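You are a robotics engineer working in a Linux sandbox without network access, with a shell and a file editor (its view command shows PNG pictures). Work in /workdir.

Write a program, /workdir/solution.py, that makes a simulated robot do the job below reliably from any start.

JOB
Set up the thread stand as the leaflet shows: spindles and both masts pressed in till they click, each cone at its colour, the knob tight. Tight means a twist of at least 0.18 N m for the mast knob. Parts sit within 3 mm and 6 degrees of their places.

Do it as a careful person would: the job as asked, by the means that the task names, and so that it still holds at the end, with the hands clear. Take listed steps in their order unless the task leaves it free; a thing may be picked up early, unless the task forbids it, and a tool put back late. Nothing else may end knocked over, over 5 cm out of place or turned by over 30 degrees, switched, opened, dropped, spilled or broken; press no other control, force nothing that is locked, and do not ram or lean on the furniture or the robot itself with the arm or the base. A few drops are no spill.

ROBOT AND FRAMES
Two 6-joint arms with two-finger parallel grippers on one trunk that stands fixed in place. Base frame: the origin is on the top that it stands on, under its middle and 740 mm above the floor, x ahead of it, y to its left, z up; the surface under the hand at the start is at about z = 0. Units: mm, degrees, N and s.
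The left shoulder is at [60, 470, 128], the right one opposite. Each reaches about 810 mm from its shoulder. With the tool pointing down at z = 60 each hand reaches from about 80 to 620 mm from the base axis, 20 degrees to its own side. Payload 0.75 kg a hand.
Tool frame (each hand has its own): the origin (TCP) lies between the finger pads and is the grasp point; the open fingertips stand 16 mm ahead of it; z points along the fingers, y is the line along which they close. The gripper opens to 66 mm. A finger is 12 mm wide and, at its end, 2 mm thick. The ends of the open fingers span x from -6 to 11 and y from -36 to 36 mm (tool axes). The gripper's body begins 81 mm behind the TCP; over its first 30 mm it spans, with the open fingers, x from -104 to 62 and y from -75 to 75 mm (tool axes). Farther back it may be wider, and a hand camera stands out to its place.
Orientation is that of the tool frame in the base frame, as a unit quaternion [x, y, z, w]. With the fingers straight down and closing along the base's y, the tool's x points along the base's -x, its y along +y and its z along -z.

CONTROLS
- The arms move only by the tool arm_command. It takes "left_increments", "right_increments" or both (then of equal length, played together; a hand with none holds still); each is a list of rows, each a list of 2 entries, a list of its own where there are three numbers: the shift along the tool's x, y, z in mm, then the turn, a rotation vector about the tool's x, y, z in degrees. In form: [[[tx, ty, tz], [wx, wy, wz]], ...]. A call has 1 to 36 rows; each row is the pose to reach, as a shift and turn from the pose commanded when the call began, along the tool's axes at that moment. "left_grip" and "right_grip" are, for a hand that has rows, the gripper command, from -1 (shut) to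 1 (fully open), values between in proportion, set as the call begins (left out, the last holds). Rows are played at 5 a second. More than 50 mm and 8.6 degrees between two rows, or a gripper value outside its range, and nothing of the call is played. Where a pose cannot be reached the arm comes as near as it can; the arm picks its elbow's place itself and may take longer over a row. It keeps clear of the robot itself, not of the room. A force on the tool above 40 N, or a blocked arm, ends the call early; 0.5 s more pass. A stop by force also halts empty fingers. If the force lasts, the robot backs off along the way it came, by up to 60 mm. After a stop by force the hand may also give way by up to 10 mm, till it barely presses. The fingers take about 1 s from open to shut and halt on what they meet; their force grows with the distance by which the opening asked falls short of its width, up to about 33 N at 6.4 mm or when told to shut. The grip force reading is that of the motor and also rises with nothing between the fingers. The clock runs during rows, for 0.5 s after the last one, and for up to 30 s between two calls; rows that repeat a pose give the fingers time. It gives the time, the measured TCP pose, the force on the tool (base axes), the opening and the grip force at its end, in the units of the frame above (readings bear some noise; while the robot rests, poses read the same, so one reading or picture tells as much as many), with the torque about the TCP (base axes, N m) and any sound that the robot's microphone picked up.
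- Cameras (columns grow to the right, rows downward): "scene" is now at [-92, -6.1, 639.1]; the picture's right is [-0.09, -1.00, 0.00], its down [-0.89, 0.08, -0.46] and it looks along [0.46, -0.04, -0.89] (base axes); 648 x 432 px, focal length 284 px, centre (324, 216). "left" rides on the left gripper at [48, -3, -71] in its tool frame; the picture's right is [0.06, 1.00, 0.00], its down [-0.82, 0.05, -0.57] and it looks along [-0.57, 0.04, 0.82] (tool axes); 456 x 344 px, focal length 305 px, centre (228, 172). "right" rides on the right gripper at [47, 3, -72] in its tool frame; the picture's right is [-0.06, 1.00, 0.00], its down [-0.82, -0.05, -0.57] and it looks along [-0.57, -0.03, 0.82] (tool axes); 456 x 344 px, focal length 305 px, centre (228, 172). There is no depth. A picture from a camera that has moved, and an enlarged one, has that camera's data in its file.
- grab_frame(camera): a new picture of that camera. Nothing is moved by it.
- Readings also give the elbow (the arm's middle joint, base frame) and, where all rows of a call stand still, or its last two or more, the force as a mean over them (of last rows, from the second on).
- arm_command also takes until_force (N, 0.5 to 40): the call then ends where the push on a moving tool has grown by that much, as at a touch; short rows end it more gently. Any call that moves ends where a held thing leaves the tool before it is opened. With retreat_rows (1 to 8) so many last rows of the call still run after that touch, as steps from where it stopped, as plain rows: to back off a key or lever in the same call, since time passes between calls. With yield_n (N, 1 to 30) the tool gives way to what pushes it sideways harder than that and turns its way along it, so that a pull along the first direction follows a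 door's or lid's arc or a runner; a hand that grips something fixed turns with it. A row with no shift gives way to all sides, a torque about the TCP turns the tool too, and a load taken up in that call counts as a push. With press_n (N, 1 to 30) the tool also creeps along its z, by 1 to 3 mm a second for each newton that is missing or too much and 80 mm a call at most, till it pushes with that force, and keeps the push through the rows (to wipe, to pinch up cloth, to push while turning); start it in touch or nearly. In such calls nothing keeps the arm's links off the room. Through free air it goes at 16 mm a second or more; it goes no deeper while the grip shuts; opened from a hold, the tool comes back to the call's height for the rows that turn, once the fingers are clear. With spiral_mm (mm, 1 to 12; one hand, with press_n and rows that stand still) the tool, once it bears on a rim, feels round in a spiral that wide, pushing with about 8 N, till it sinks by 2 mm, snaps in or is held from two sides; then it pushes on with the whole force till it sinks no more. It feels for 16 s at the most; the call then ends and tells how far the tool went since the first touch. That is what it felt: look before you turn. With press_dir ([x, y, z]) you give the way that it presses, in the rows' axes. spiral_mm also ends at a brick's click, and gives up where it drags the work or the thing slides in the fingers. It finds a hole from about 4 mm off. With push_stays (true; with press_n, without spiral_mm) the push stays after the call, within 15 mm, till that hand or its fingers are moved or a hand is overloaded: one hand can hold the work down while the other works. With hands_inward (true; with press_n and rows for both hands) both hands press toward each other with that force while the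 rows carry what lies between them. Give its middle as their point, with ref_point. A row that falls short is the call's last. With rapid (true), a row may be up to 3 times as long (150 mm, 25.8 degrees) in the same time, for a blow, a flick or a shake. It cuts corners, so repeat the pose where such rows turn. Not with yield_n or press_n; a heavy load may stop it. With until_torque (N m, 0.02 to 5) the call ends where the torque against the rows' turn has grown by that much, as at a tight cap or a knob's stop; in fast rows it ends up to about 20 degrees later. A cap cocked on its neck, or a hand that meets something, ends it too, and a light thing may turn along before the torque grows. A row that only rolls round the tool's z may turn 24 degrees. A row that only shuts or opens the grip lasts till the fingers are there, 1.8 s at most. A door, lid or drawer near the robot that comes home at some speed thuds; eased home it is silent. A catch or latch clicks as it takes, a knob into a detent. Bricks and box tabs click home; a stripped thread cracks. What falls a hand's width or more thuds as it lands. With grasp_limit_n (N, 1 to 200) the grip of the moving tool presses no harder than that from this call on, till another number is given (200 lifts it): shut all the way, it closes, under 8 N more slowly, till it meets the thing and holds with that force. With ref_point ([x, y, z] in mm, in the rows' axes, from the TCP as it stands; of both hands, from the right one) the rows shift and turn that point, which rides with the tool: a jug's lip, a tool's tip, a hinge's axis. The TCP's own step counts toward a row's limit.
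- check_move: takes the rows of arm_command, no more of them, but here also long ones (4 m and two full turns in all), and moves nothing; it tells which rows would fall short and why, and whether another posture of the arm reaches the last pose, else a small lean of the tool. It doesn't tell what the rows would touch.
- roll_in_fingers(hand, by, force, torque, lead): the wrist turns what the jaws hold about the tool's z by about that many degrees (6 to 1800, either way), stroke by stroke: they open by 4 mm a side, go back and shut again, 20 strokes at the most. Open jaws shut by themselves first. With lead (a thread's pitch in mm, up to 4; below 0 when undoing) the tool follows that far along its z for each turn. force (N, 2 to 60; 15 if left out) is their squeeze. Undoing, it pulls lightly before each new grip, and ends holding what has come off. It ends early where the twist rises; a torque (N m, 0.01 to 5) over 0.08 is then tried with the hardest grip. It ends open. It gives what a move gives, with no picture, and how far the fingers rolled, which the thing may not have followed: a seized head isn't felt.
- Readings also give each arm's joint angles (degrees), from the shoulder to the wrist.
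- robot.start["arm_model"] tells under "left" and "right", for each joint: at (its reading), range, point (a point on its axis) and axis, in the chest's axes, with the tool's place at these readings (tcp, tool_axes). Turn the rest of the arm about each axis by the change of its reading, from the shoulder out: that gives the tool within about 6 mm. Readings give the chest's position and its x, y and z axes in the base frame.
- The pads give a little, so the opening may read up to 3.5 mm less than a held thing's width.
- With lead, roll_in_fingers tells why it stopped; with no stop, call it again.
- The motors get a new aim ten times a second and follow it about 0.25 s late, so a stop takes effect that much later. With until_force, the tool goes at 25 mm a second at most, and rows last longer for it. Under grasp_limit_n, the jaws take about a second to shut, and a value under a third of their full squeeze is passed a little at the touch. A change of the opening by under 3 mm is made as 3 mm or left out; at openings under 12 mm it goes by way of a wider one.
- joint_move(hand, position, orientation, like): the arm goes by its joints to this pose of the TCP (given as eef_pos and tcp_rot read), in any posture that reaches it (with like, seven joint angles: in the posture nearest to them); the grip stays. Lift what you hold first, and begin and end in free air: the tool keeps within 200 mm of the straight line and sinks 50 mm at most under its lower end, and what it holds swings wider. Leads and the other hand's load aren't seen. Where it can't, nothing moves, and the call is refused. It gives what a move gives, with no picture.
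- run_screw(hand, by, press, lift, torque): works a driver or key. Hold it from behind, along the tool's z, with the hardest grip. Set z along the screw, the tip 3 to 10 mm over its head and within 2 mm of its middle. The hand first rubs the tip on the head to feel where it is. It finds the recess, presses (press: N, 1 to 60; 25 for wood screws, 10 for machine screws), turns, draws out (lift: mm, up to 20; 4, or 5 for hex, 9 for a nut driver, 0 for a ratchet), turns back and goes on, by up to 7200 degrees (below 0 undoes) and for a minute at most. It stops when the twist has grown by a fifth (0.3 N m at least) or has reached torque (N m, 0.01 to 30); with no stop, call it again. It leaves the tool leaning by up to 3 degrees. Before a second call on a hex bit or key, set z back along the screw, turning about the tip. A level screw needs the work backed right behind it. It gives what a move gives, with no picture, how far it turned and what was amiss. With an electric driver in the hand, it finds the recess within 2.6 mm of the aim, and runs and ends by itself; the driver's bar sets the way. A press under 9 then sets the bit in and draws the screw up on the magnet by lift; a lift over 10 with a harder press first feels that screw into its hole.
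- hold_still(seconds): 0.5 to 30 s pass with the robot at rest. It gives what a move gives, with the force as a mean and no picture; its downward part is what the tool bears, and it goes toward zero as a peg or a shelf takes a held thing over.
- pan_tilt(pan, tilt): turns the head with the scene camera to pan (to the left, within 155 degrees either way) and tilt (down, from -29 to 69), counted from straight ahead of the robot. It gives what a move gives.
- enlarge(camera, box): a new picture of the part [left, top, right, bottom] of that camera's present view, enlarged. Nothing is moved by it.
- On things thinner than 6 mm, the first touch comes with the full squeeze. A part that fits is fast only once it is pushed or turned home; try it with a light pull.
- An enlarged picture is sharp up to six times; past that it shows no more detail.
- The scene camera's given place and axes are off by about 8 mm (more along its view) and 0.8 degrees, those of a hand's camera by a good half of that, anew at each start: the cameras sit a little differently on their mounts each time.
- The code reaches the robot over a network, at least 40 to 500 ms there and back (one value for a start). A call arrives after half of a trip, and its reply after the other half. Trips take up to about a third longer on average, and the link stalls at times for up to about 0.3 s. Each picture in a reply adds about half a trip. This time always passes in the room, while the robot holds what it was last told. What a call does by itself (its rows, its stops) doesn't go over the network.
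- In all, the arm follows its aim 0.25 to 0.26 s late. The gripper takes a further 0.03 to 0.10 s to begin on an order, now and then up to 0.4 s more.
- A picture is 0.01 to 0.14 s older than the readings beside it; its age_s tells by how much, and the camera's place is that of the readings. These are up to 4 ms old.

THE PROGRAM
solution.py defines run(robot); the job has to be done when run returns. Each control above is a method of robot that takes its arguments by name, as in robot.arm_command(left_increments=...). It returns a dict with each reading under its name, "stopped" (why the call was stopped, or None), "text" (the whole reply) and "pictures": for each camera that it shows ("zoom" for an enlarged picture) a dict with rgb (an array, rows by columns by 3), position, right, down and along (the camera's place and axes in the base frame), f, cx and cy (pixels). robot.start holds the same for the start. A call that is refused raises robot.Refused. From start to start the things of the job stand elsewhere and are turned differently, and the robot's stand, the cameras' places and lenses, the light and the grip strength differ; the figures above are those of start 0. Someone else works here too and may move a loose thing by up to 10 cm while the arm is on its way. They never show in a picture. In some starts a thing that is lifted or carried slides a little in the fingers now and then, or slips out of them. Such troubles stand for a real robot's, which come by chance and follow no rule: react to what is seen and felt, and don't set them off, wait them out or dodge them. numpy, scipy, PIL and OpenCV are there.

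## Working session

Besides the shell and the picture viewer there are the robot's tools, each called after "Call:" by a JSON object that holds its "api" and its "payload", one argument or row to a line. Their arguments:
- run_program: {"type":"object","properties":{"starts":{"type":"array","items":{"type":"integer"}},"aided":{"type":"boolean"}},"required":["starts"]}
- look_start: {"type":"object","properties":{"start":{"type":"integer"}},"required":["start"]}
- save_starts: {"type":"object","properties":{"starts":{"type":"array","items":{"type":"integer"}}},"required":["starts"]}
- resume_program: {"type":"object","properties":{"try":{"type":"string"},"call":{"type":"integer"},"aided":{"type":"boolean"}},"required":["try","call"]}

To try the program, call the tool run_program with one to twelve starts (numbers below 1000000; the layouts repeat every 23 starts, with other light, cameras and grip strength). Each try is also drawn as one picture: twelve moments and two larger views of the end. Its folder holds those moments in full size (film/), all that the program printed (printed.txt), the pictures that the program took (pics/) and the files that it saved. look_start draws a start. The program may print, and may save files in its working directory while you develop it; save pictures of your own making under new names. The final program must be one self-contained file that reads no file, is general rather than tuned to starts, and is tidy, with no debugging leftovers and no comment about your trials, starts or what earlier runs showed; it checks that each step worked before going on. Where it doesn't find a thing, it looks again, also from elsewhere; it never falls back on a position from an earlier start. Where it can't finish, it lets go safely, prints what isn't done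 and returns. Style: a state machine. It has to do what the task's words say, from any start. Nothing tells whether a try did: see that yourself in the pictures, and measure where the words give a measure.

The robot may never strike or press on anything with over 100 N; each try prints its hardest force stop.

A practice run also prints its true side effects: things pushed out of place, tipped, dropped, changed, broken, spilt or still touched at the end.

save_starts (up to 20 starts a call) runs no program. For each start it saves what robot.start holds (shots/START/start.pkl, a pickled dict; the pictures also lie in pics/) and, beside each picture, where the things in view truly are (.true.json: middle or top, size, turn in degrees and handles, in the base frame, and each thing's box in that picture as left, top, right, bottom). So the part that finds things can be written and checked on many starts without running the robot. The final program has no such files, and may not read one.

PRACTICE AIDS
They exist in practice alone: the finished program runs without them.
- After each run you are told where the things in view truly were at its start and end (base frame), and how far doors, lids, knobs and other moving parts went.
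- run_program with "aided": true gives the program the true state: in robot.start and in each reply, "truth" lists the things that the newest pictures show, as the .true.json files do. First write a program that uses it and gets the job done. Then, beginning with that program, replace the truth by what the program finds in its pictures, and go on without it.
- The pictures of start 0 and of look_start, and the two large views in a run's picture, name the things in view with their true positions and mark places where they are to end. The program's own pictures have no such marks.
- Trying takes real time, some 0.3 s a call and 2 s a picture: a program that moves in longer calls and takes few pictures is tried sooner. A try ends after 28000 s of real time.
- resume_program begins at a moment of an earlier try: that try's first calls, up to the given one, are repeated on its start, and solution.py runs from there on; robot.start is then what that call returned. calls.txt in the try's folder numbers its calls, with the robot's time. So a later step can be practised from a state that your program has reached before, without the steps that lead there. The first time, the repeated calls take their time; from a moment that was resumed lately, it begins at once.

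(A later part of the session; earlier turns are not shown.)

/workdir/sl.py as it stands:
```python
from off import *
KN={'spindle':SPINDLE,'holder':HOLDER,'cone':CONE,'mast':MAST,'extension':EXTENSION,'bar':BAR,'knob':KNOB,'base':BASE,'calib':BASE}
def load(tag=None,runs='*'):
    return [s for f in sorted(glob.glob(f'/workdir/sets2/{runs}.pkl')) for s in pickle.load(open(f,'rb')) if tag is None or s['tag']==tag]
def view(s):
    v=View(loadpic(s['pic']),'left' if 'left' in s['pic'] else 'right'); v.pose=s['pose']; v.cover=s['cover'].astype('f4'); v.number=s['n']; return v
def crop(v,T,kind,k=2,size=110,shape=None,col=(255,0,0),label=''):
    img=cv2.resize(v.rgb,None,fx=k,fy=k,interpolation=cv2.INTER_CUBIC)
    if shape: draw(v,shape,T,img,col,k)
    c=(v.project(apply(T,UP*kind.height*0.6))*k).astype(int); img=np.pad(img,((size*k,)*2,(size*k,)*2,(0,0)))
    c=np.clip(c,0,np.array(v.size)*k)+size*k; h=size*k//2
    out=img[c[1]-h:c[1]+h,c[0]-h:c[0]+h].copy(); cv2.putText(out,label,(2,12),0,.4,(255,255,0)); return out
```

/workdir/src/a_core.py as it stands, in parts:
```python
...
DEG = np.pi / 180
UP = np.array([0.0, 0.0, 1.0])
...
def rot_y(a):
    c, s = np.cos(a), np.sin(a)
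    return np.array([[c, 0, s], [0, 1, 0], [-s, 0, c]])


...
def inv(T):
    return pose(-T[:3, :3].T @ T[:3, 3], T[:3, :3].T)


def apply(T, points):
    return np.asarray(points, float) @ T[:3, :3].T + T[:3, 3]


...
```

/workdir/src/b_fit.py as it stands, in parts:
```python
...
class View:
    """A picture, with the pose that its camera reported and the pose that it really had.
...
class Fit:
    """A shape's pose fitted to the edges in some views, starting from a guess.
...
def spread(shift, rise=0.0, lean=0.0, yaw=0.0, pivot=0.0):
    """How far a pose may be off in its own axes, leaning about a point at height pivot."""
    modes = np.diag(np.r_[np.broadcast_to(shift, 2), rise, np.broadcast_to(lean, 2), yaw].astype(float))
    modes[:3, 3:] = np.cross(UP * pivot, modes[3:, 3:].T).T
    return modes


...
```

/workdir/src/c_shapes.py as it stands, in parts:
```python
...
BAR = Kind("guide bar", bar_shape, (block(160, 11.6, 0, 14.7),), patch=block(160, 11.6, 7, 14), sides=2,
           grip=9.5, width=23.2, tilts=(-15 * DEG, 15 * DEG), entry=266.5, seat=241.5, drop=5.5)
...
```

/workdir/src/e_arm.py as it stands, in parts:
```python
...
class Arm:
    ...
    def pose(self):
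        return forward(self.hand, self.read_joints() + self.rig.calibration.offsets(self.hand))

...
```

```bash
cd /workdir && grep -n "== #42[0-9]" runs/045_start134/log.txt | head -3; awk '/== #41[0-9] pick/,/== #50[0-9]/' runs/045_start134/log.txt | cut -c1-200 | head -120; cat sb.py
```

```text
483:== #429 place t=885
== #417 pick t=858
pick lower mast [ 540.85 -346.93    4.  ] lean 0 to 0.0 [230.69 -86.77  12.  ] lean 0 right tilt 0 0 cost 0.0
   #420 mast q=0.67 n=51 d [-4.   0.5  0.2 -0.   0.1 -0.9] at [ 540.5 -342.9    4.2]
      glide [ 1.95 -0.54  4.16] [ 0.2 -0.6 -0.3] z 147.2 [5.0, 1.3, 1.5]
   #422 mast q=0.78 n=59 d [-0.8 -0.3  0.1 -0.   0.   0.3] at [ 540.2 -342.3    4.3]
      glide [-0.42 -1.25 -2.44] [ 0.1 -0.   0.2] z 142.3 [1.4, 0.0, 1.8]
      glide [-1.94 -0.07 -2.07] [-0.1  0.7  0.2] z 138.3 [-3.6, -1.1, -1.7]
      glide [0.59 0.85 2.34] [ 0.1 -0.6 -0.5] z 138.3 [-0.1, 0.2, -2.0]
      glide [-1.23  0.2   2.37] [-0.  -0.1  0.3] z 138.3 [-1.7, -0.9, 0.2]
      glide [ 0.88  0.05 -2.2 ] [-0.2  0.  -0. ] z 138.3 [-3.6, 0.0, -0.4]
      opening 0 15.1 33.1
      held [-0.21 -1.51  2.24 -0.04  0.05  0.17]
      glide [ 1.11 -0.02  2.86] [ 0.1 -0.2 -0.1] z 171.1 [-1.7, 0.2, -3.0]
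== #429 place t=885
   #431 held_mast q=0.67 n=42 d [ -0.9  -0.1 -11.7  -0.1   0.2  -0. ] at [229.5 -87.1  49.7]
   #431 base q=0.90 n=34 d [ 0.8 -0.3  0.   0.   0.  -0.1] at [231.5 -86.8   0. ]
      glide [-0.87  0.53 -1.96] [-0.2  0.3  0.1] z 191.5 [2.1, 4.4, 0.8]
      glide [0.16 0.53 1.05] [0.  0.  0.1] z 185.5 [-0.2, 3.8, 1.1]
      glide [ 0.38 -0.92 -0.96] [ 0.3 -0.3  0. ] z 179.6 [1.4, 4.3, -0.3]
      glide [ 0.58  1.04 12.05] [ 1.1 -0.5 -0.2] z 160.5 [-1.3, -1.8, 20.6]
      glide [ 0.23 -0.89  4.27] [ 0.1 -0.2  0.1] z 168.6 [-0.1, -3.1, -0.4]
      glide [ 0.65  1.02 11.73] [ 1.6 -0.7  0. ] z 160.5 [-1.1, -0.5, 23.1]
      glide [-0.3   0.18  4.17] [ 0.5  0.2 -1.2] z 168.2 [-3.0, -3.9, 4.9]
      glide [ 0.77  0.99 11.7 ] [ 1.2 -0.3  0.1] z 160.5 [-1.6, -0.6, 22.7]
      glide [ 0.12 -0.05  4.08] [ 0.7 -0.1  0.4] z 168.2 [-0.7, -0.6, 7.8]
      glide [0.12 0.5  3.77] [ 0.   0.2 -0.3] z 168.3 [-3.0, -6.0, 3.5]
      #442 arm_command ['heard: snap']
      glide [-0.88 -0.73  9.54] [ 0.8 -0.1 -0.1] z 160.5 [-1.5, -3.3, 22.1]
      glide [-1.16  0.31  4.02] [ 0.4  0.1 -0. ] z 166.0 [-4.4, -4.1, 3.8]
      glide [-0.87 -0.82  9.49] [ 0.7 -0.1 -0. ] z 160.5 [-3.1, -4.9, 21.3]
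      #445 arm_command ['heard: pop']
      glide [-0.01 -0.43 -4.09] [-0.7  0.3 -0. ] z 206.5 [-0.2, -0.2, -2.6]
   #446 held_mast q=0.73 n=52 d [  0.5   0.2 -13.6   0.   -0.5  -0. ] at [230.4 -87.6  45.3]
   #446 base q=0.88 n=36 d [-0.2 -0.2  0.   0.   0.  -0. ] at [231.4 -87.1   0. ]
      glide [ 0.45 -0.37  1.17] [ 0.5 -0.3 -0. ] z 205.1 [-1.3, -3.8, -3.0]
      glide [ 1.05 -0.47  1.43] [ 0.1 -0.2 -0.1] z 199.1 [0.9, 0.8, 0.7]
      glide [ 0.73 -0.59 -0.85] [-0.1 -0.1 -0.1] z 199.1 [0.4, 0.6, 0.3]
      glide [0.13 0.1  0.3 ] [-0.1 -0.   0. ] z 191.3 [0.0, 0.9, 0.3]
      glide [-0.28  0.61  0.19] [-0.3 -0.   0.1] z 174.1 [0.3, 0.6, 0.9]
      glide [0.71 0.85 2.43] [ 0.  -0.1  0. ] z 168.6 [-0.7, 2.5, 13.5]
      opening 35.5 35.2 0.1
      glide [-0.39 -0.36  1.2 ] [ 0.3 -0.2 -0.1] z 224.2 [0.4, 0.3, -2.9]
   #456 placed_mast q=0.55 n=40 d [-0.9  0.5  0.5  0.3 -0.1  0. ] at [230.4 -86.8  12.5]
== #456 choose t=932
== #456 pick t=932
pick mast extension [ 437.29 -276.76    0.  ] lean 0 to 0.0 [231.41 -87.05 151.5 ] lean 0 right tilt 10 10 cost 0.1
   #458 extension q=0.83 n=63 d [-1.4 -0.9  0.3 -0.1  0.   2.3] at [ 438.2 -278.1    0.3]
      glide [ 0.95 -2.35  0.07] [-0.   0.1  0.1] z 86.4 [1.6, 0.1, 1.9]
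   #460 extension q=0.68 n=49 d [ 0.2 -0.2 -1.2 -0.1 -0.2 -0.1] at [ 438.3 -277.9   -0.9]
      glide [0.05 0.76 0.48] [ 0.2 -0.3 -0.1] z 80.3 [0.4, 0.3, 1.5]
      glide [-0.55 -0.07 -0.34] [ 0.   0.2 -0.1] z 76.4 [-0.3, -1.1, 0.9]
      opening 0 15.0 32.6
      held [-0.55 -1.32  1.63 -0.41 -0.02  0.21]
      glide [ 0.38  0.24 -2.87] [-0.3  0.4 -0.1] z 94.7 [0.5, 0.0, -3.0]
== #464 place t=948
   #466 held_extension q=0.79 n=47 d [ 1.2 -0.9 -0.6 -0.5 -0.3  0. ] at [232.1 -85.5 183.3]
      glide [-0.13  0.5   3.5 ] [ 0.3 -0.3  0.1] z 255.3 [1.8, 4.7, 0.9]
      glide [-0.35  0.22 -1.33] [ 0.1  0.1 -0.1] z 249.3 [2.0, 4.5, 1.6]
      glide [-0.25  0.23  1.21] [ 0.1  0.1 -0.1] z 240.9 [2.2, 4.3, 1.3]
      glide [-0.12 -0.02 -1.97] [-0.1  0.2 -0.2] z 232.8 [2.1, 4.4, 1.5]
      glide [-0.56 -0.58  2.08] [-0.1  0.2  0. ] z 227.3 [2.8, 3.9, 2.5]
      glide [-0.39  0.41  2.09] [ 0.7 -0.2 -0. ] z 227.3 [2.2, 3.8, 3.4]
      glide [-0.1  -0.36  1.87] [ 0.4 -0.3  0.3] z 227.3 [-1.6, -3.3, 0.3]
      glide [-0.35 -0.04  1.72] [ 0.3 -0.2 -0.2] z 227.3 [-2.2, -2.5, 2.7]
      glide [-0.16  0.48  1.89] [ 0.4 -0.2  0.3] z 227.3 [-1.4, -3.5, 4.9]
      glide [-0.07  0.05  1.93] [ 0.2 -0.2 -0.2] z 227.3 [-2.5, -3.5, 4.9]
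      glide [-0.84 -0.61  1.87] [-0.1  0.1  0.1] z 227.3 [-0.2, -0.8, 8.3]
      opening 35.3 35.0 0.0
      glide [ 1.35  0.42 -4.8 ] [-0.6  0.4  0.1] z 295.3 [-3.3, -3.1, -3.2]
   #481 placed_extension q=0.66 n=50 d [-0.   0.3  0.2  0.1 -0.2  0.1] at [231.2 -87.1 151.7]
== #481 choose t=975
== #481 press t=975
press mast extension right
      glide [ 0.24  0.02 -0.94] [ 0.1 -0.2  0.1] z 291.5 [2.4, 5.2, 3.9]
      glide [ 0.2   0.54 -0.01] [ 0.2 -0.3  0.1] z 286.5 [2.8, 5.2, 3.0]
      press 12 [-0.01 -0.15 -1.24] F [1.8, 4.9, 7.1]
      press 18 [ 0.   -2.14 -1.4 ] F [-1.1, -0.9, 5.5]
      #487 arm_command ['heard: snap']
      press 23 [-1.96 -0.77 -2.85] F [1.3, 1.4, 19.3]
      glide [-0.5  -0.97 -0.57] [ 0.3 -0.2  0.2] z 299.5 [-2.9, -4.6, -3.6]
== #489 choose t=991
== #489 pick t=991
pick guide bar [255.18 104.33   0.  ] lean 0 to 0.0 [231.41 -87.05 241.5 ] lean 0 right tilt -15 -15 cost 2.3
   #491 bar q=0.64 n=60 d [ 0.9 -0.1  1.3  0.  -0.   0. ] at [254.2 104.2   1.3]
      glide [-1.29 -1.06  0.24] [-0.1  0.3 -0.2] z 27.5 [-0.3, -0.6, 1.3]
   #493 bar q=0.72 n=60 d [-3.2 -0.3  3.1  0.  -0.1 -0.1] at [257.3 105.3   4.4]
      glide [0.09 0.34 0.19] [ 0.2 -0.2 -0.1] z 25.8 [-2.5, -8.2, -1.0]
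      glide [-0.04  0.68 -1.31] [ 0.   0.1 -0.1] z 22.0 [-2.9, -7.7, 0.0]
      opening 0 23.5 32.9
      held [ 1.08  1.61  0.86  0.27  0.02 -0.03]
      glide [ 0.37 -0.15 -4.9 ] [-0.2 -0.  -0.1] z 41.1 [-0.1, 0.1, -3.7]
== #498 place t=1010
   #500 held_bar q=0.85 n=67 d [ 3.3 -0.2 -6.4  0.   2.9 -0. ] at [228.7 -87.5 274.4]
      glide [-1.34 -1.7   0.07] [ 0.3 -0.3  0.3] z 298.5 [-1.5, -3.5, -4.5]
      glide [ 0.42 -0.43  1.81] [ 0.5 -0.   0.1] z 292.5 [-0.5, 1.1, 0.4]
      glide [ 0.21 -0.13 -1.65] [-0.3 -0.1 -0.3] z 292.5 [-0.8, -4.8, -4.6]
      glide [ 0.48 -0.17 -3.58] [-0.5 -0.1 -0.1] z 283.9 [1.9, 5.0, 2.1]
      glide [ 0.46  0.49 -2.12] [-0.4 -0.1 -0.4] z 269.5 [2.6, 4.5, 2.1]
      glide [ 0.22 -0.4   2.28] [ 0.  -0.4 -0.1] z 264.0 [0.9, 3.6, 3.8]
      glide [-0.1  -0.85  2.32] [ 0.3 -0.4 -0. ] z 264.0 [1.2, 5.1, 5.4]
      glide [ 0.56 -0.92  2.05] [ 0.4 -0.2 -0.1] z 264.0 [-0.3, -0.6, 6.6]
      opening 43.2 43.4 0.1
      glide [ 0.92 -0.35 -2.78] [-0.3  0.  -0.3] z 290.8 [-1.3, -4.9, -2.6]
   #512 placed_bar q=0.93 n=75 d [ 0.6  0.4  0.9 -0.1  0.3 -0. ] at [231.  -87.6 242.4]
== #512 choose t=1033
== #512 pick t=1033
pick knob [ 103.9  -313.59    0.  ] lean 0 to 0.0 [231.41 -87.05 261.  ] lean 0 right tilt -15 -15 cost 1.5
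   #515 knob q=0.82 n=54 d [ 0.3  0.7 -0.3 -0.   0.  -0. ] at [ 103.2 -313.1   -0.3]
      glide [ 0.02  1.59 -0.62] [-0.3 -0.1  0.2] z 28.5 [0.2, -1.2, 1.8]
   #517 knob q=0.74 n=47 d [-0.3 -0.3  0.1 -0.  -0.  -0. ] at [ 103.4 -313.5   -0.2]
      glide [ 0.63 -0.1  -0.61] [-0.  -0.   0.1] z 23.7 [0.7, 0.4, 2.2]
      glide [ 0.41 -0.46  0.5 ] [-0.1 -0.   0.1] z 19.8 [0.5, 0.1, 1.7]
      opening 0 28.6 33.3
      held [ 1.02  0.14 -0.02  0.05 -0.09 -0.36]
      glide [ 0.81 -0.32 -0.54] [ 0.  -0.1 -0.2] z 39.8 [1.0, 0.7, -3.3]
== #521 place t=1052
   #524 held_knob q=0.96 n=45 d [-0.  -0.1  0.1  0.   1.1  0. ] at [230.4 -87.4 279.7]
   #524 base q=1.00 n=48 d [-1.   1.   0.   0.   0.   0.1] at [230.2 -86.4   0. ]
      glide [-1.6   0.93 -3.08] [-0.2  0.   0.2] z 295.6 [0.0, -0.4, 0.5]
      glide [-0.77  0.42  0.87] [0.  0.3 0. ] z 289.6 [1.6, 4.0, 1.5]
"""sb.py RUN [after] : the setbacks of a run, with what follows them"""
import sys,re
L=open(f'runs/{sys.argv[1]}/log.txt').read().split('\n'); after=int(sys.argv[2]) if len(sys.argv)>2 else 14
skip=('   seen','      glide','      press','      opening','calibration','      haul','      roll')
L=[l for l in L if not l.startswith(skip) and not re.match(r'== #\d+ (choose|survey|recover)',l) and 'calib q' not in l]
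keep=set()
for i,l in enumerate(L):
    if l.startswith(('SETBACK','DROPPED')): keep|=set(range(i-2,i+after))
last=-1
for i in sorted(keep):
    if 0<=i<len(L):
        if i!=last+1: print('...')
        print(L[i][:150]); last=i
```

```bash
cd /workdir && cat t_held.py; cat off.py; du -sh runs; df -h . | tail -1
```

```text
import sys,time
from sl import *
def fit_held(view, kind, before):
    def fit_from(x, z, slack):
        guess = before @ pose((x, 0, z + kind.grip), rot_y(0.4 * DEG * x)) @ pose(-UP * kind.grip)
        pitch = 4 * DEG if kind is BAR else (0.8 + 0.8 * slack) * DEG
        loose = spread((slack, 0.6), slack, (0.7 * DEG, pitch), 0.01 * bool(kind.sides), kind.grip)
        fit = Fit([view], kind.shape, guess, loose, reaches=RE)
        x, _, z = apply(inv(before) @ fit.pose, UP * kind.grip) - UP * kind.grip
        fit.quality -= 0.25 * abs(x) / kind.width + 0.015 * max(z, 0)
        return fit
    fit = fit_from(0, 0, 0.9)
    if fit.quality < GOOD:
        across, down = min(0.35 * kind.width, 15), min(0.3 * kind.height + 3, 24)
        slides = itertools.product(np.linspace(-across, across, 2 * int(across / 4) + 1), np.arange(6.5, -down, -2.5))
        slid = max((fit_from(x, z, 1.5) for x, z in slides), key=lambda fit: fit.quality)
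        fit = slid if slid.quality > fit.quality + BETTER else fit
    return fit
rng=np.random.default_rng(0); bad=[]; GOOD,BETTER=eval(os.environ["GB"])
SPARE=float(sys.argv[1]); RE=eval(os.environ["RE"])
for tag in sys.argv[2:]:
    kind=KN[tag]; S=load('held_'+tag); G=pose(UP*kind.grip); res=[]; Q=[]; t=time.time(); last=None
    for s in S:
        if last and last['run']==s['run'] and s['n']-last['n']<14 : last=s; continue
        last=s
        v=view(s); v.cover[:]=-np.inf
        for side in (-1,1): v.hide(apply(s['tool'],finger_points(kind.width-.5+SPARE,side,back=-60)),margin=1.0)
        f=fit_held(v,kind,s['guess']); d=twist(inv(s['guess']@G)@f.pose@G)/np.r_[1,1,1,DEG,DEG,DEG]; Q.append(f.quality)
        odd=f.quality<.5 or norm(d[:3])>3 or norm(d[3:])>3
        if odd:
            print('  ',tag,s['run'][2:],s['n'],'q %.2f n %d'%(f.quality,f.count),d.round(1)+0)
            bad.append(crop(v,f.pose,kind,1,340,shape=kind.shape,label=f"{s['run'][2:]} {s['n']} q{f.quality:.2f}"))
        elif len(res)<24:
          for _ in range(1+2*(len(S)<30)):
            side=0.25*kind.width*(kind is CONE); x=rng.uniform(-side,side)+rng.normal()*.7
            P=G@pose((x,0,rng.uniform(.03,.22)*min(kind.height,95)),rot_y((x*.4+rng.normal())*DEG))@inv(G)
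            g=fit_held(v,kind,f.pose@P); e=twist(inv(f.pose)@g.pose)
            res.append((norm(e[:2]),abs(e[2]),g.quality))
    res=np.array(res); print(tag,len(Q),'q pct',np.percentile(Q,[0,10,50]),'slid: foot err',np.percentile(res[:,0],[50,80,100]),'z',np.percentile(res[:,1],[50,80,100]),'%.1fs'%((time.time()-t)/(len(S)+len(res))))
if bad: save('view/m.png',bad[:12],4)
"""offline: load the program's modules"""
import glob as _g
from tl import scatter,loadpic,save,pickle,glob,json,os
__name__='offline'
for _f in sorted(_g.glob('/workdir/src/[a-z]_*.py')): exec(compile(open(_f).read(),_f,'exec'))
def draw(v,shape,T,img=None,col=(255,0,0),k=1):
    img=cv2.resize(v.rgb,None,fx=k,fy=k,interpolation=cv2.INTER_CUBIC) if img is None else img
    for p in outline_in(v,shape,T)[1]*k: cv2.circle(img,(int((p[0]-.5)*16),int((p[1]-.5)*16)),13,col,-1,cv2.LINE_AA,4)
    return img
def start(s): return pickle.load(open(f'/workdir/shots/{s}/start.pkl','rb'))
def truth(s): return json.load(open(f'/workdir/shots/{s}/pics/000_scene.true.json'))['things']

def dbgview(run,name,f=None):
    """the View of dbg/<name>.npz, with its raw picture"""
    d=np.load(glob.glob(f'/workdir/runs/{run}/dbg/{name}*.npz')[0]); best=None
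    for j in glob.glob(f'/workdir/runs/{run}/pics/*_[lr]*.json'):
        p=json.load(open(j)); e=np.linalg.norm(np.array(p['position'])-d['pose'][:3,3])
        if e<60:
            img=cv2.imread(glob.glob(f'/workdir/runs/{run}/dbg/{name}*.jpg')[0]); raw=cv2.imread(j.replace('.json','.png'))
            e=np.median(np.abs(img[...,1].astype(int)-raw[...,1]))+np.abs(img[...,1].astype(int)-raw[...,1]).mean()
            if best is None or e<best[0]: best=(e,j)
    v=View(loadpic(best[1].replace('.json','.png')),'left' if 'left' in best[1] else 'right'); v.pose=d['pose']
    return v,d
6.8G	runs
/dev/vda        252G  9.1G   73G  12% /
```

```bash
cd /workdir && cat sl.py | head -40; cat src/b_fit.py
```

```text
from off import *
KN={'spindle':SPINDLE,'holder':HOLDER,'cone':CONE,'mast':MAST,'extension':EXTENSION,'bar':BAR,'knob':KNOB,'base':BASE,'calib':BASE}
def load(tag=None,runs='*'):
    return [s for f in sorted(glob.glob(f'/workdir/sets2/{runs}.pkl')) for s in pickle.load(open(f,'rb')) if tag is None or s['tag']==tag]
def view(s):
    v=View(loadpic(s['pic']),'left' if 'left' in s['pic'] else 'right'); v.pose=s['pose']; v.cover=s['cover'].astype('f4'); v.number=s['n']; return v
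def crop(v,T,kind,k=2,size=110,shape=None,col=(255,0,0),label=''):
    img=cv2.resize(v.rgb,None,fx=k,fy=k,interpolation=cv2.INTER_CUBIC)
    if shape: draw(v,shape,T,img,col,k)
    c=(v.project(apply(T,UP*kind.height*0.6))*k).astype(int); img=np.pad(img,((size*k,)*2,(size*k,)*2,(0,0)))
    c=np.clip(c,0,np.array(v.size)*k)+size*k; h=size*k//2
    out=img[c[1]-h:c[1]+h,c[0]-h:c[0]+h].copy(); cv2.putText(out,label,(2,12),0,.4,(255,255,0)); return out


# ---------------------------------------------------------------- fitting outlines to pictures

# What tells a thing's side of an edge from the other side, as weights on log R, G, B.
BRIGHT = np.ones(3) / 3
DARK = -BRIGHT
GREY = np.array([0.55, -1.95, 1.4])     # against the table's green and the rack's wood, lit or in shadow
BLACK = GREY + 0.4 * DARK
SHINY = GREY + 0.7 * BRIGHT
RED = np.array([0.7, -0.7, 0.0])
ANY = np.zeros(3)

# Log red and log blue over green, less those of the table.
TABLE_CHROMA = np.float32([-0.24, -0.12])
COLOURS = {"table": (0, 0), "white": (0.2, 0.08), "black": (0.2, 0.08), "wood": (0.5, -0.2), "red": (1.0, 0.1),
           "orange": (0.8, -0.36), "teal": (-0.5, 0.17), "purple": (0.53, 0.7), "yellow": (0.3, -0.8)}
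NEAREST_COLOUR = np.argmin([norm(np.dstack(np.mgrid[-64:64, -64:64]) / 50 - c) for c in COLOURS.values()], 0)


class View:
    """A picture, with the pose that its camera reported and the pose that it really had.

    cover holds for each pixel the height below which something else hides what is there.
    """

    def __init__(self, picture, camera):
        self.camera, self.rgb, self.f = camera, picture["rgb"], picture["f"]
        u, _, vt = np.linalg.svd(np.array([picture[k] for k in ("right", "down", "along")]).T)
        self.reported = self.pose = pose(picture["position"], u @ vt)
        self.centre = np.array([picture["cx"], picture["cy"]])
        self.size = np.array(self.rgb.shape[1::-1])
        self.cover = np.full(self.rgb.shape[:2], -np.inf, "f4")
        self.blurred = {}

    def soft(self, sigma):
        if sigma not in self.blurred:
            self.blurred[sigma] = np.log(cv2.GaussianBlur(self.rgb.astype("f4"), (0, 0), sigma) + 30)
        return self.blurred[sigma]

    def pixels(self, in_camera):
        return in_camera[..., :2] / np.maximum(in_camera[..., 2:], 1) * self.f + self.centre

    def project(self, points):
        return self.pixels(apply(inv(self.pose), points))

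    def rays(self, uv):
        xy = (np.asarray(uv, float) - self.centre) / self.f
        return np.concatenate([xy, np.ones_like(xy[..., :1])], -1) @ self.pose[:3, :3].T

    def on_plane(self, uv, z):
        """The points at height z that these pixels show."""
        rays = self.rays(uv)
        return self.pose[:3, 3] + rays * (z - self.pose[2, 3]) / np.minimum(rays[..., 2:], -1e-3)

    def at(self, image, uv):
        i = np.clip(uv, 0, self.size - 1).astype(int)
        return image[i[..., 1], i[..., 0]]

    def sees(self, uv, z):
        return ((uv > 3) & (uv < self.size - 3)).all(-1) & (z > self.at(self.cover, uv))

    def hide(self, points, top=np.inf, margin=2.5):
        """Covers what lies behind a convex body with these corners, up to the height top."""
        c = apply(inv(self.pose), points)
        c = c[c[:, 2] > 15]
        if len(c) > 2:
            hull, mask = cv2.convexHull(self.pixels(c).astype("i4")), np.zeros(self.cover.shape, "u1")
            cv2.fillConvexPoly(mask, hull, 1)
            cv2.polylines(mask, [hull], True, 1, int(2 * margin * self.f / np.median(c[:, 2])) + 2)
            v, u = np.nonzero(mask)
            rays, middle = self.rays(np.c_[u, v]), points[:, :2].mean(0)
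            away = max(norm(middle - self.pose[:2, 3]) - norm(points[:, :2] - middle).max(), 0)
            met = self.pose[2, 3] + away * rays[:, 2] / (norm(rays[:, :2]) + 1e-9)
            self.cover[v, u] = np.maximum(self.cover[v, u], np.minimum(met, top))

    def news(self, earlier=None):
        """The pixels near uncovered edges, but for those that an earlier view from the same place has too."""
        busy = self.cover == -np.inf
        for image in (self.soft(1.5), self.soft(1.5) - (earlier.soft(1.5) if earlier else 0)):
            slope = norm(np.dstack(np.gradient(image, axis=(0, 1))))
            busy &= slope > 3.5 * np.median(slope)
        return cv2.dilate((cv2.blur(busy.astype("f4"), (11, 11)) > 0.25).astype("u1"), np.ones((9, 9))) > 0

    def sample(self, uv, sigma):
        return sample(self.soft(sigma), uv)

    def colours(self):
        """For each pixel, its place in COLOURS, judged against the table's green."""
        light = np.log(cv2.GaussianBlur(self.rgb.astype("f4"), (0, 0), 1.2) + 10)
        chroma = light[..., ::2] - light[..., 1:2]
        green = (chroma.mean(-1) < -0.12) & (np.abs(chroma[..., 0] - chroma[..., 1]) < 0.3)
        chroma -= np.median(chroma[green], 0) if green.sum() > 500 else TABLE_CHROMA
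        steps = np.clip(chroma * 50 + 64.5, 0, 127).astype("u1")
        colours = NEAREST_COLOUR[steps[..., 0], steps[..., 1]]
        table, level = (colours == 0).astype("f4"), light.mean(-1)
        near = [cv2.blur(cv2.blur(a, (121, 121)), (121, 121)) for a in (level * table, table)]
        around = (near[0] + 0.01 * np.median(level)) / (near[1] + 0.01)
        colours[(colours == 1) & (level < around - 0.25)] = 2
        colours[(colours == 0) & (level < around - 0.55)] = 2
        return colours

    def shows(self, colour, points):
        """Which of these points are in view, and which of those have this colour."""
        c = apply(inv(self.pose), points)
        uv = self.pixels(c)
        seen = self.sees(uv, np.asarray(points)[..., 2]) & (c[..., 2] > 20)
        return seen, seen & (self.at(self.colours, uv) == list(COLOURS).index(colour))


def sample(image, uv):
    points = (uv - 0.5).astype("f4").reshape(-1, 2)
    padded = np.pad(points, ((0, 256 - len(points) % 256), (0, 0))).reshape(-1, 256, 2)
    values = cv2.remap(image, padded, None, cv2.INTER_LINEAR, borderMode=cv2.BORDER_REPLICATE)
    return values.reshape((-1,) + image.shape[2:])[:len(points)].reshape(uv.shape[:-1] + image.shape[2:])


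class Outline:
    """Points on the edges of a thing that can be seen from eye, in the thing's frame, as is up."""

    def __init__(self, eye, up):
        self.eye, self.up, self.rows = eye, up, []

    def add(self, points, along, outward, contrast, shown=True):
        rows = np.hstack(np.broadcast_arrays(points, along, outward, contrast))
        self.rows.append(rows[np.broadcast_to(shown, len(rows))])

    def line(self, a, b, outward, contrast, n):
        a, b = np.array(a, float), np.array(b, float)
        steps = (np.arange(n)[:, None] + 0.7) / (n + 0.4)
        self.add(a + (b - a) * steps, (b - a) / norm(b - a), outward, contrast)

    def ring(self, centre, radius, contrast, n, facing=(-2, 2)):
        """A level circle, as far as its cosine towards the eye lies within facing."""
        a = np.arange(n) * 2 * np.pi / n
        out = np.c_[np.cos(a), np.sin(a), np.zeros(n)]
        points = np.add(centre, radius * out)
        cosine = ((self.eye - points) * out).sum(1) / norm(self.eye - points)
        self.add(points, np.cross(UP, out), out, contrast, (cosine > facing[0]) & (cosine < facing[1]))

    def flanks(self, r0, z0, r1, z1, contrast, n):
        """The two silhouette lines of a cone round the z axis."""
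        cosine = (r0 + (r1 - r0) / (z1 - z0) * (self.eye[2] - z0)) / (norm(self.eye[:2]) + 1e-9)
        if abs(cosine) < 0.95:
            for side in (-1, 1):
                out = rot_z(np.arctan2(self.eye[1], self.eye[0]) + side * np.arccos(cosine))[:, 0]
                self.line(out * r0 + UP * z0, out * r1 + UP * z1, out, contrast, n)

    def rectangle(self, centre, half, contrast, spacing, near=True, far=True):
        """A level rectangle; near and far choose the sides that face the eye or face away."""
        for axis, side in itertools.product((0, 1), (-1, 1)):
            out, along = np.eye(3)[axis] * side, np.eye(3)[1 - axis] * half[1 - axis]
            middle = np.add(centre, out * half[axis])
            if near if (self.eye - middle) @ out > 0 else far:
                n = max(3, round(2 * half[1 - axis] / spacing))
                self.line(middle - along, middle + along, out, contrast, n)

    def post(self, half, z0, z1, contrast, n):
        """The two silhouette edges of an upright square bar."""
        for sx, sy in itertools.product((-1, 1), (-1, 1)):
            if (self.eye[0] * sx > half) != (self.eye[1] * sy > half):
                out = np.array([sx, sy, 0.0])
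                self.line(out * half + UP * z0, out * half + UP * z1, out, contrast, n)

    def silhouette(self, sections, contrast, spacing):
        """The border of a body that runs through these rings of corners, seen from any side."""
        ahead = sections.mean((0, 1)) - self.eye
        axes = np.linalg.svd(ahead[None])[2][1:].T

        def seen(points):
            return ((points - self.eye) @ axes / ((points - self.eye) @ ahead)[:, None] * (ahead @ ahead)).astype("f4")
        hulls = [corners[cv2.convexHull(seen(corners), returnPoints=False)[:, 0]]
                 for corners in np.concatenate([sections[:-1], sections[1:]], 1)]
        borders = [seen(hull) for hull in hulls]
        for hull, border in zip(hulls, borders):
            ends = np.cumsum(norm(np.roll(border, -1, 0) - border))
            steps = np.arange(spacing / 2, ends[-1], spacing)
            i = np.searchsorted(ends, steps)
            along = (np.roll(hull, -1, 0) - hull)[i]
            points = hull[i] + along * (1 - (ends[i] - steps) / np.diff(ends, prepend=0)[i])[:, None]
            out = np.cross(along, points - self.eye)
            out *= (np.sign((out * (points - hull.mean(0))).sum(1)) / norm(out))[:, None]
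            free = [all(cv2.pointPolygonTest(b, p, False) < 0 for b in borders) for p in seen(points + 0.7 * out).tolist()]
            self.add(points, along / norm(along)[:, None], out, contrast, np.array(free, bool))


def outline_in(view, shape, T):
    """A shape's edge points at pose T that the view shows: points, pixels, normals, contrasts."""
    M = inv(view.pose) @ T
    outline = Outline(inv(M)[:3, 3], T[2, :3])
    shape(outline)
    points, along, out, contrast = np.split(np.vstack(outline.rows), 4, axis=1)
    in_camera = apply(M, points)
    uv = view.pixels(in_camera)
    normal = (view.pixels(apply(M, points + 0.1 * along)) - uv)[:, ::-1] * [1, -1]
    normal /= norm(normal)[:, None] + 1e-9
    normal *= np.where(((view.pixels(apply(M, points + 0.1 * out)) - uv) * normal).sum(1) < 0, -1, 1)[:, None]
    shown = view.sees(uv, apply(T, points)[:, 2]) & (in_camera[:, 2] > 20)
    return points[shown], uv[shown], normal[shown], contrast[shown]


def edge_strength(step, contrast):
    return np.where(contrast.any(-1), (step * contrast).sum(-1), 0.58 * norm(step))


def nearest_edges(view, uv, normal, contrast, reach):
    """How far along each normal the best edge lies, in pixels, and how strong it is."""
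    step = 1.0 if reach <= 6 else 2.0 if reach <= 16 else 3.0
    t = np.arange(-np.ceil(reach / step) - 2, np.ceil(reach / step) + 3) * step
    across = (normal[:, ::-1] * [1, -1])[:, None, None] * (np.array([-1.5, 0, 1.5]) * step)[:, None]
    profile = view.sample(uv[:, None, None] + normal[:, None, None] * t[:, None, None] + across, 0.7 * step).mean(2)
    s = edge_strength(profile[:, :-2] - profile[:, 2:], contrast[:, None])
    middle, t = s[:, 1:-1], t[2:-2]
    peak = (middle >= s[:, :-2]) & (middle > s[:, 2:]) & (middle > 0)
    i = np.arange(len(uv))
    j = np.argmax(np.where(peak, np.sqrt(np.abs(middle)) * np.exp(-0.5 * (t / reach) ** 2), -1), 1)
    a, b, c = s[i, j], s[i, j + 1], s[i, j + 2]
    offset = t[j] + step * np.clip(0.5 * (a - c) / np.minimum(a - 2 * b + c, -1e-9), -0.5, 0.5)
    return offset, np.where(peak[i, j], b, 0)


class Fit:
    """A shape's pose fitted to the edges in some views, starting from a guess.

    quality is the share of the outline in view that was found, faint edges counting less,
    count the number of points found, and information the inverse covariance of the pose.
    """

    def __init__(self, views, shape, guess, spread, reaches=(12, 8, 5, 3, 2, 2), faint=0.03):
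        self.pose, self.quality, self.count, self.information = guess, 0.0, 0, np.zeros((6, 6))
        moved = np.zeros(6)
        for reach in reaches:
            rows = np.vstack([self.measure(view, shape, reach) for view in views])
            shown = len(rows)
            rows = rows[rows[:, 7] > faint]
            if len(rows) < 6:
                self.quality, self.count = 0.0, 0
                return
            J, offset, trust = rows[:, :6] @ spread, rows[:, 6], np.minimum(rows[:, 7] / (4 * faint), 1)
            step = np.zeros(6)
            for scale in np.maximum(reach / np.array([2, 3, 4, 5]), 0.5):
                weight = trust / (1 + ((offset - J @ step) / scale) ** 2) ** 2 / (2 * scale) ** 2
                step = np.linalg.solve(J.T @ (J * weight[:, None]) + np.eye(6), J.T @ (weight * offset) - moved)
            moved += step
            self.pose = self.pose @ nudge(spread @ step)
            found = np.abs(offset - J @ step) < 0.6 * max(reach, 2)
            self.count, self.quality = int(found.sum()), np.sqrt(trust[found]).sum() / shown
            self.information = rows[:, :6].T @ (rows[:, :6] * weight[:, None])

    def measure(self, view, shape, reach):
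        points, uv, normal, contrast = outline_in(view, shape, self.pose)
        if not len(points):
            return np.zeros((0, 8))
        M = inv(view.pose) @ self.pose
        c = apply(M, points)
        g = np.c_[normal, -(normal * c[:, :2]).sum(1) / c[:, 2]] * view.f / c[:, 2:] @ M[:3, :3]
        return np.c_[g, np.cross(points, g), np.transpose(nearest_edges(view, uv, normal, contrast, reach))]


def spread(shift, rise=0.0, lean=0.0, yaw=0.0, pivot=0.0):
    """How far a pose may be off in its own axes, leaning about a point at height pivot."""
    modes = np.diag(np.r_[np.broadcast_to(shift, 2), rise, np.broadcast_to(lean, 2), yaw].astype(float))
    modes[:3, 3:] = np.cross(UP * pivot, modes[3:, 3:].T).T
    return modes


def search(view, shape, T, spans, about=None, step=3.0, count=1, cap=0.25):
    """The poses near T at which a shape's outline meets the most edges, with their scores.

    spans tells how far it may be shifted along and turned about the axes of the frame about.
    """
    about = T if about is None else about
    outline = outline_in(view, shape, T)
    points, uv, normal, contrast = (column[::len(column) // 130 + 1] for column in outline)
    if len(uv) < 8:
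        return [(T, -1.0)]
    local, to_camera = apply(inv(about) @ T, points), inv(view.pose) @ about
    travels = np.array([np.median(norm(view.pixels(apply(to_camera @ nudge(x), local)) - uv)) for x in np.diag(spans)])
    while np.prod(2 * np.round(travels / step) + 1) > 12000:
        step *= 1.15
    steps = [np.arange(-n, n + 1) / max(n, 1) for n in np.round(travels / step)]
    nudges = np.array(list(itertools.product(*steps))) * spans
    moved = local @ Rotation.from_rotvec(-nudges[:, 3:]).as_matrix() + nudges[:, None, :3]
    at, half, sigma = view.pixels(apply(to_camera, moved)), normal * step * 0.8, round(0.7 * step, 1)
    strength = edge_strength(view.sample(at - half, sigma) - view.sample(at + half, sigma), contrast)
    scores = (np.clip(strength, -cap / 3, cap) * view.sees(at, apply(T, points)[:, 2])).mean(1) / cap
    best = []
    for _ in range(count):
        i = scores.argmax()
        best.append((about @ nudge(nudges[i]) @ inv(about) @ T, scores[i]))
        scores[np.abs(((at - at[i]) * normal).sum(-1)).mean(1) < 1.5 * step] = -1
    return best


def locate(view, shape, guess, spans, loose, about=None):
    """The best fit of a shape, tried at the guess and at the likeliest poses within spans of it."""
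    starts = [guess] + [T for T, _ in search(view, shape, guess, spans, about, count=4)]
    fits = [Fit([view], shape, T, loose, reaches=(6, 4, 3, 2, 2)) for T in starts]
    expected = 0.7 * len(outline_in(view, shape, guess)[0])
    for fit in fits:
        fit.quality *= min(1, (len(outline_in(view, shape, fit.pose)[0]) + 1) / (expected + 1))
    return max(fits, key=lambda fit: fit.quality - 0.002 * effort(fit.pose, guess))
```

```bash
cd /workdir && cat > t_held2.py <<'EOF'
import sys,time
from sl import *
def npzview(f):
    d=np.load(f); v=View({'rgb':d['rgb'],'f':float(d['f']),'cx':d['centre'][0],'cy':d['centre'][1],'position':d['pose'][:3,3],'right':d['pose'][:3,0],'down':d['pose'][:3,1],'along':d['pose'][:3,2]},'right')
    v.cover=d['cover'].copy(); return v,d
def fit_held(view, kind, before, down):
    def fit_from(x, z, slack):
        guess = before @ pose((x, 0, z + kind.grip), rot_y(0.4 * DEG * x)) @ pose(-UP * kind.grip)
        pitch = 4 * DEG if kind is BAR else (0.8 + 0.8 * slack) * DEG
        loose = spread((slack, 0.6), slack, (0.7 * DEG, pitch), 0.01 * bool(kind.sides), kind.grip)
        fit = Fit([view], kind.shape, guess, loose, reaches=(8,5,3,3))
        x, _, z = apply(inv(before) @ fit.pose, UP * kind.grip) - UP * kind.grip
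        fit.quality -= 0.25 * abs(x) / kind.width + 0.015 * max(z, 0)
        return fit
    fit = fit_from(0, 0, 0.9)
    if fit.quality < .82:
        across = int(kind.width / 13)
        slides = itertools.product(4.5 * np.arange(-across, across + 1), np.arange(6.5, -down, -2.5))
        slid = max((fit_from(x, z, 1.5) for x, z in slides), key=lambda fit: fit.quality)
        fit = slid if slid.quality > fit.quality + .1 else fit
    return fit
if __name__ in('offline','__main__') and sys.argv[0].endswith('t_held2.py'):
  for tag in sys.argv[1:]:
    kind=KN[tag]; n=0; big=[]
    for f in sorted(glob.glob(f'runs/0[34]*/dbg/*_held_{tag}.npz')):
        if 'rgb' not in np.load(f): continue
        v,d=npzview(f); n+=1
        a=fit_held(v,kind,d['guess'],min(.3*kind.height+3,24))
        if a.quality>=.82 and abs((inv(d['guess'])@a.pose)[2,3])<2: continue
        b=fit_held(v,kind,d['guess'],min(kind.height-kind.grip+4,34))
        za,zb=[(inv(d['guess'])@x.pose)[2,3] for x in (a,b)]
        if abs(za-zb)>1 or za<-8 or a.quality<.55: print(tag,f[5:30],'old %.1f q%.2f new %.1f q%.2f'%(za,a.quality,zb,b.quality),'<<<'*int(abs(za-zb)>1))
    print(tag,n)
EOF
time (python3 t_held2.py mast extension knob bar & python3 t_held2.py spindle holder > /tmp/o2.txt; wait; cat /tmp/o2.txt)
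```

```text
mast 045_start134/dbg/0431_hel old -11.7 q0.67 new -26.3 q0.73 <<<
mast 045_start134/dbg/0446_hel old -13.6 q0.73 new -13.6 q0.73 
mast 34
extension 36
knob 043_start116/dbg/0604_hel old 0.1 q0.55 new 0.1 q0.55 
knob 043_start116/dbg/0671_hel old 0.1 q0.53 new 0.1 q0.53 
knob 043_start116/dbg/0696_hel old 0.1 q0.55 new 0.1 q0.55 
knob 043_start116/dbg/0711_hel old 0.1 q0.54 new 0.1 q0.54 
knob 043_start116/dbg/0724_hel old 0.2 q0.52 new 0.2 q0.52 
knob 043_start116/dbg/0726_hel old -0.1 q0.55 new -0.1 q0.55 
knob 043_start116/dbg/0728_hel old -0.2 q0.52 new -0.2 q0.52 
knob 043_start116/dbg/0741_hel old -0.2 q0.47 new -0.2 q0.47 
knob 043_start116/dbg/0814_hel old 4.8 q0.51 new 4.8 q0.51 
knob 55
bar 59
spindle 037_start110/dbg/0140_hel old -22.8 q0.68 new -22.8 q0.68 
spindle 043_start120/dbg/0096_hel old 0.3 q0.29 new 0.3 q0.29 
spindle 043_start124/dbg/0156_hel old -14.8 q0.70 new -14.8 q0.70 
spindle 045_start127/dbg/0144_hel old -0.1 q0.54 new -0.1 q0.54 
spindle 045_start129/dbg/0172_hel old -24.3 q0.85 new -24.3 q0.85 
spindle 045_start134/dbg/0170_hel old -0.0 q0.42 new -0.0 q0.42 
spindle 045_start134/dbg/0201_hel old -0.1 q0.51 new -0.1 q0.51 
spindle 045_start139/dbg/0142_hel old -0.1 q0.53 new -0.1 q0.53 
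spindle 045_start139/dbg/0167_hel old 0.3 q0.55 new 0.3 q0.55 
spindle 147
holder 037_start100/dbg/0288_hel old -0.1 q0.46 new -0.1 q0.46 
holder 037_start104/dbg/0312_hel old -0.2 q0.53 new -0.2 q0.53 
holder 042_start114/dbg/0500_hel old -0.2 q0.44 new -0.2 q0.44 
holder 043_start119/dbg/0335_hel old 0.1 q0.37 new 0.1 q0.37 
holder 043_start123/dbg/0288_hel old -0.2 q0.43 new -0.2 q0.43 
holder 043_start126/dbg/0285_hel old -0.5 q0.53 new -0.5 q0.53 
holder 045_start129/dbg/0323_hel old -0.1 q0.48 new -0.1 q0.48 
holder 045_start132/dbg/0333_hel old 0.3 q0.39 new 0.3 q0.39 
holder 045_start133/dbg/0264_hel old -0.1 q0.48 new -0.1 q0.48 
holder 045_start135/dbg/0301_hel old -0.3 q0.42 new -0.3 q0.42 
holder 045_start137/dbg/0272_hel old -0.1 q0.43 new -0.1 q0.43 
holder 147
real	0m30.158s
user	0m51.329s
sys	0m1.528s
```

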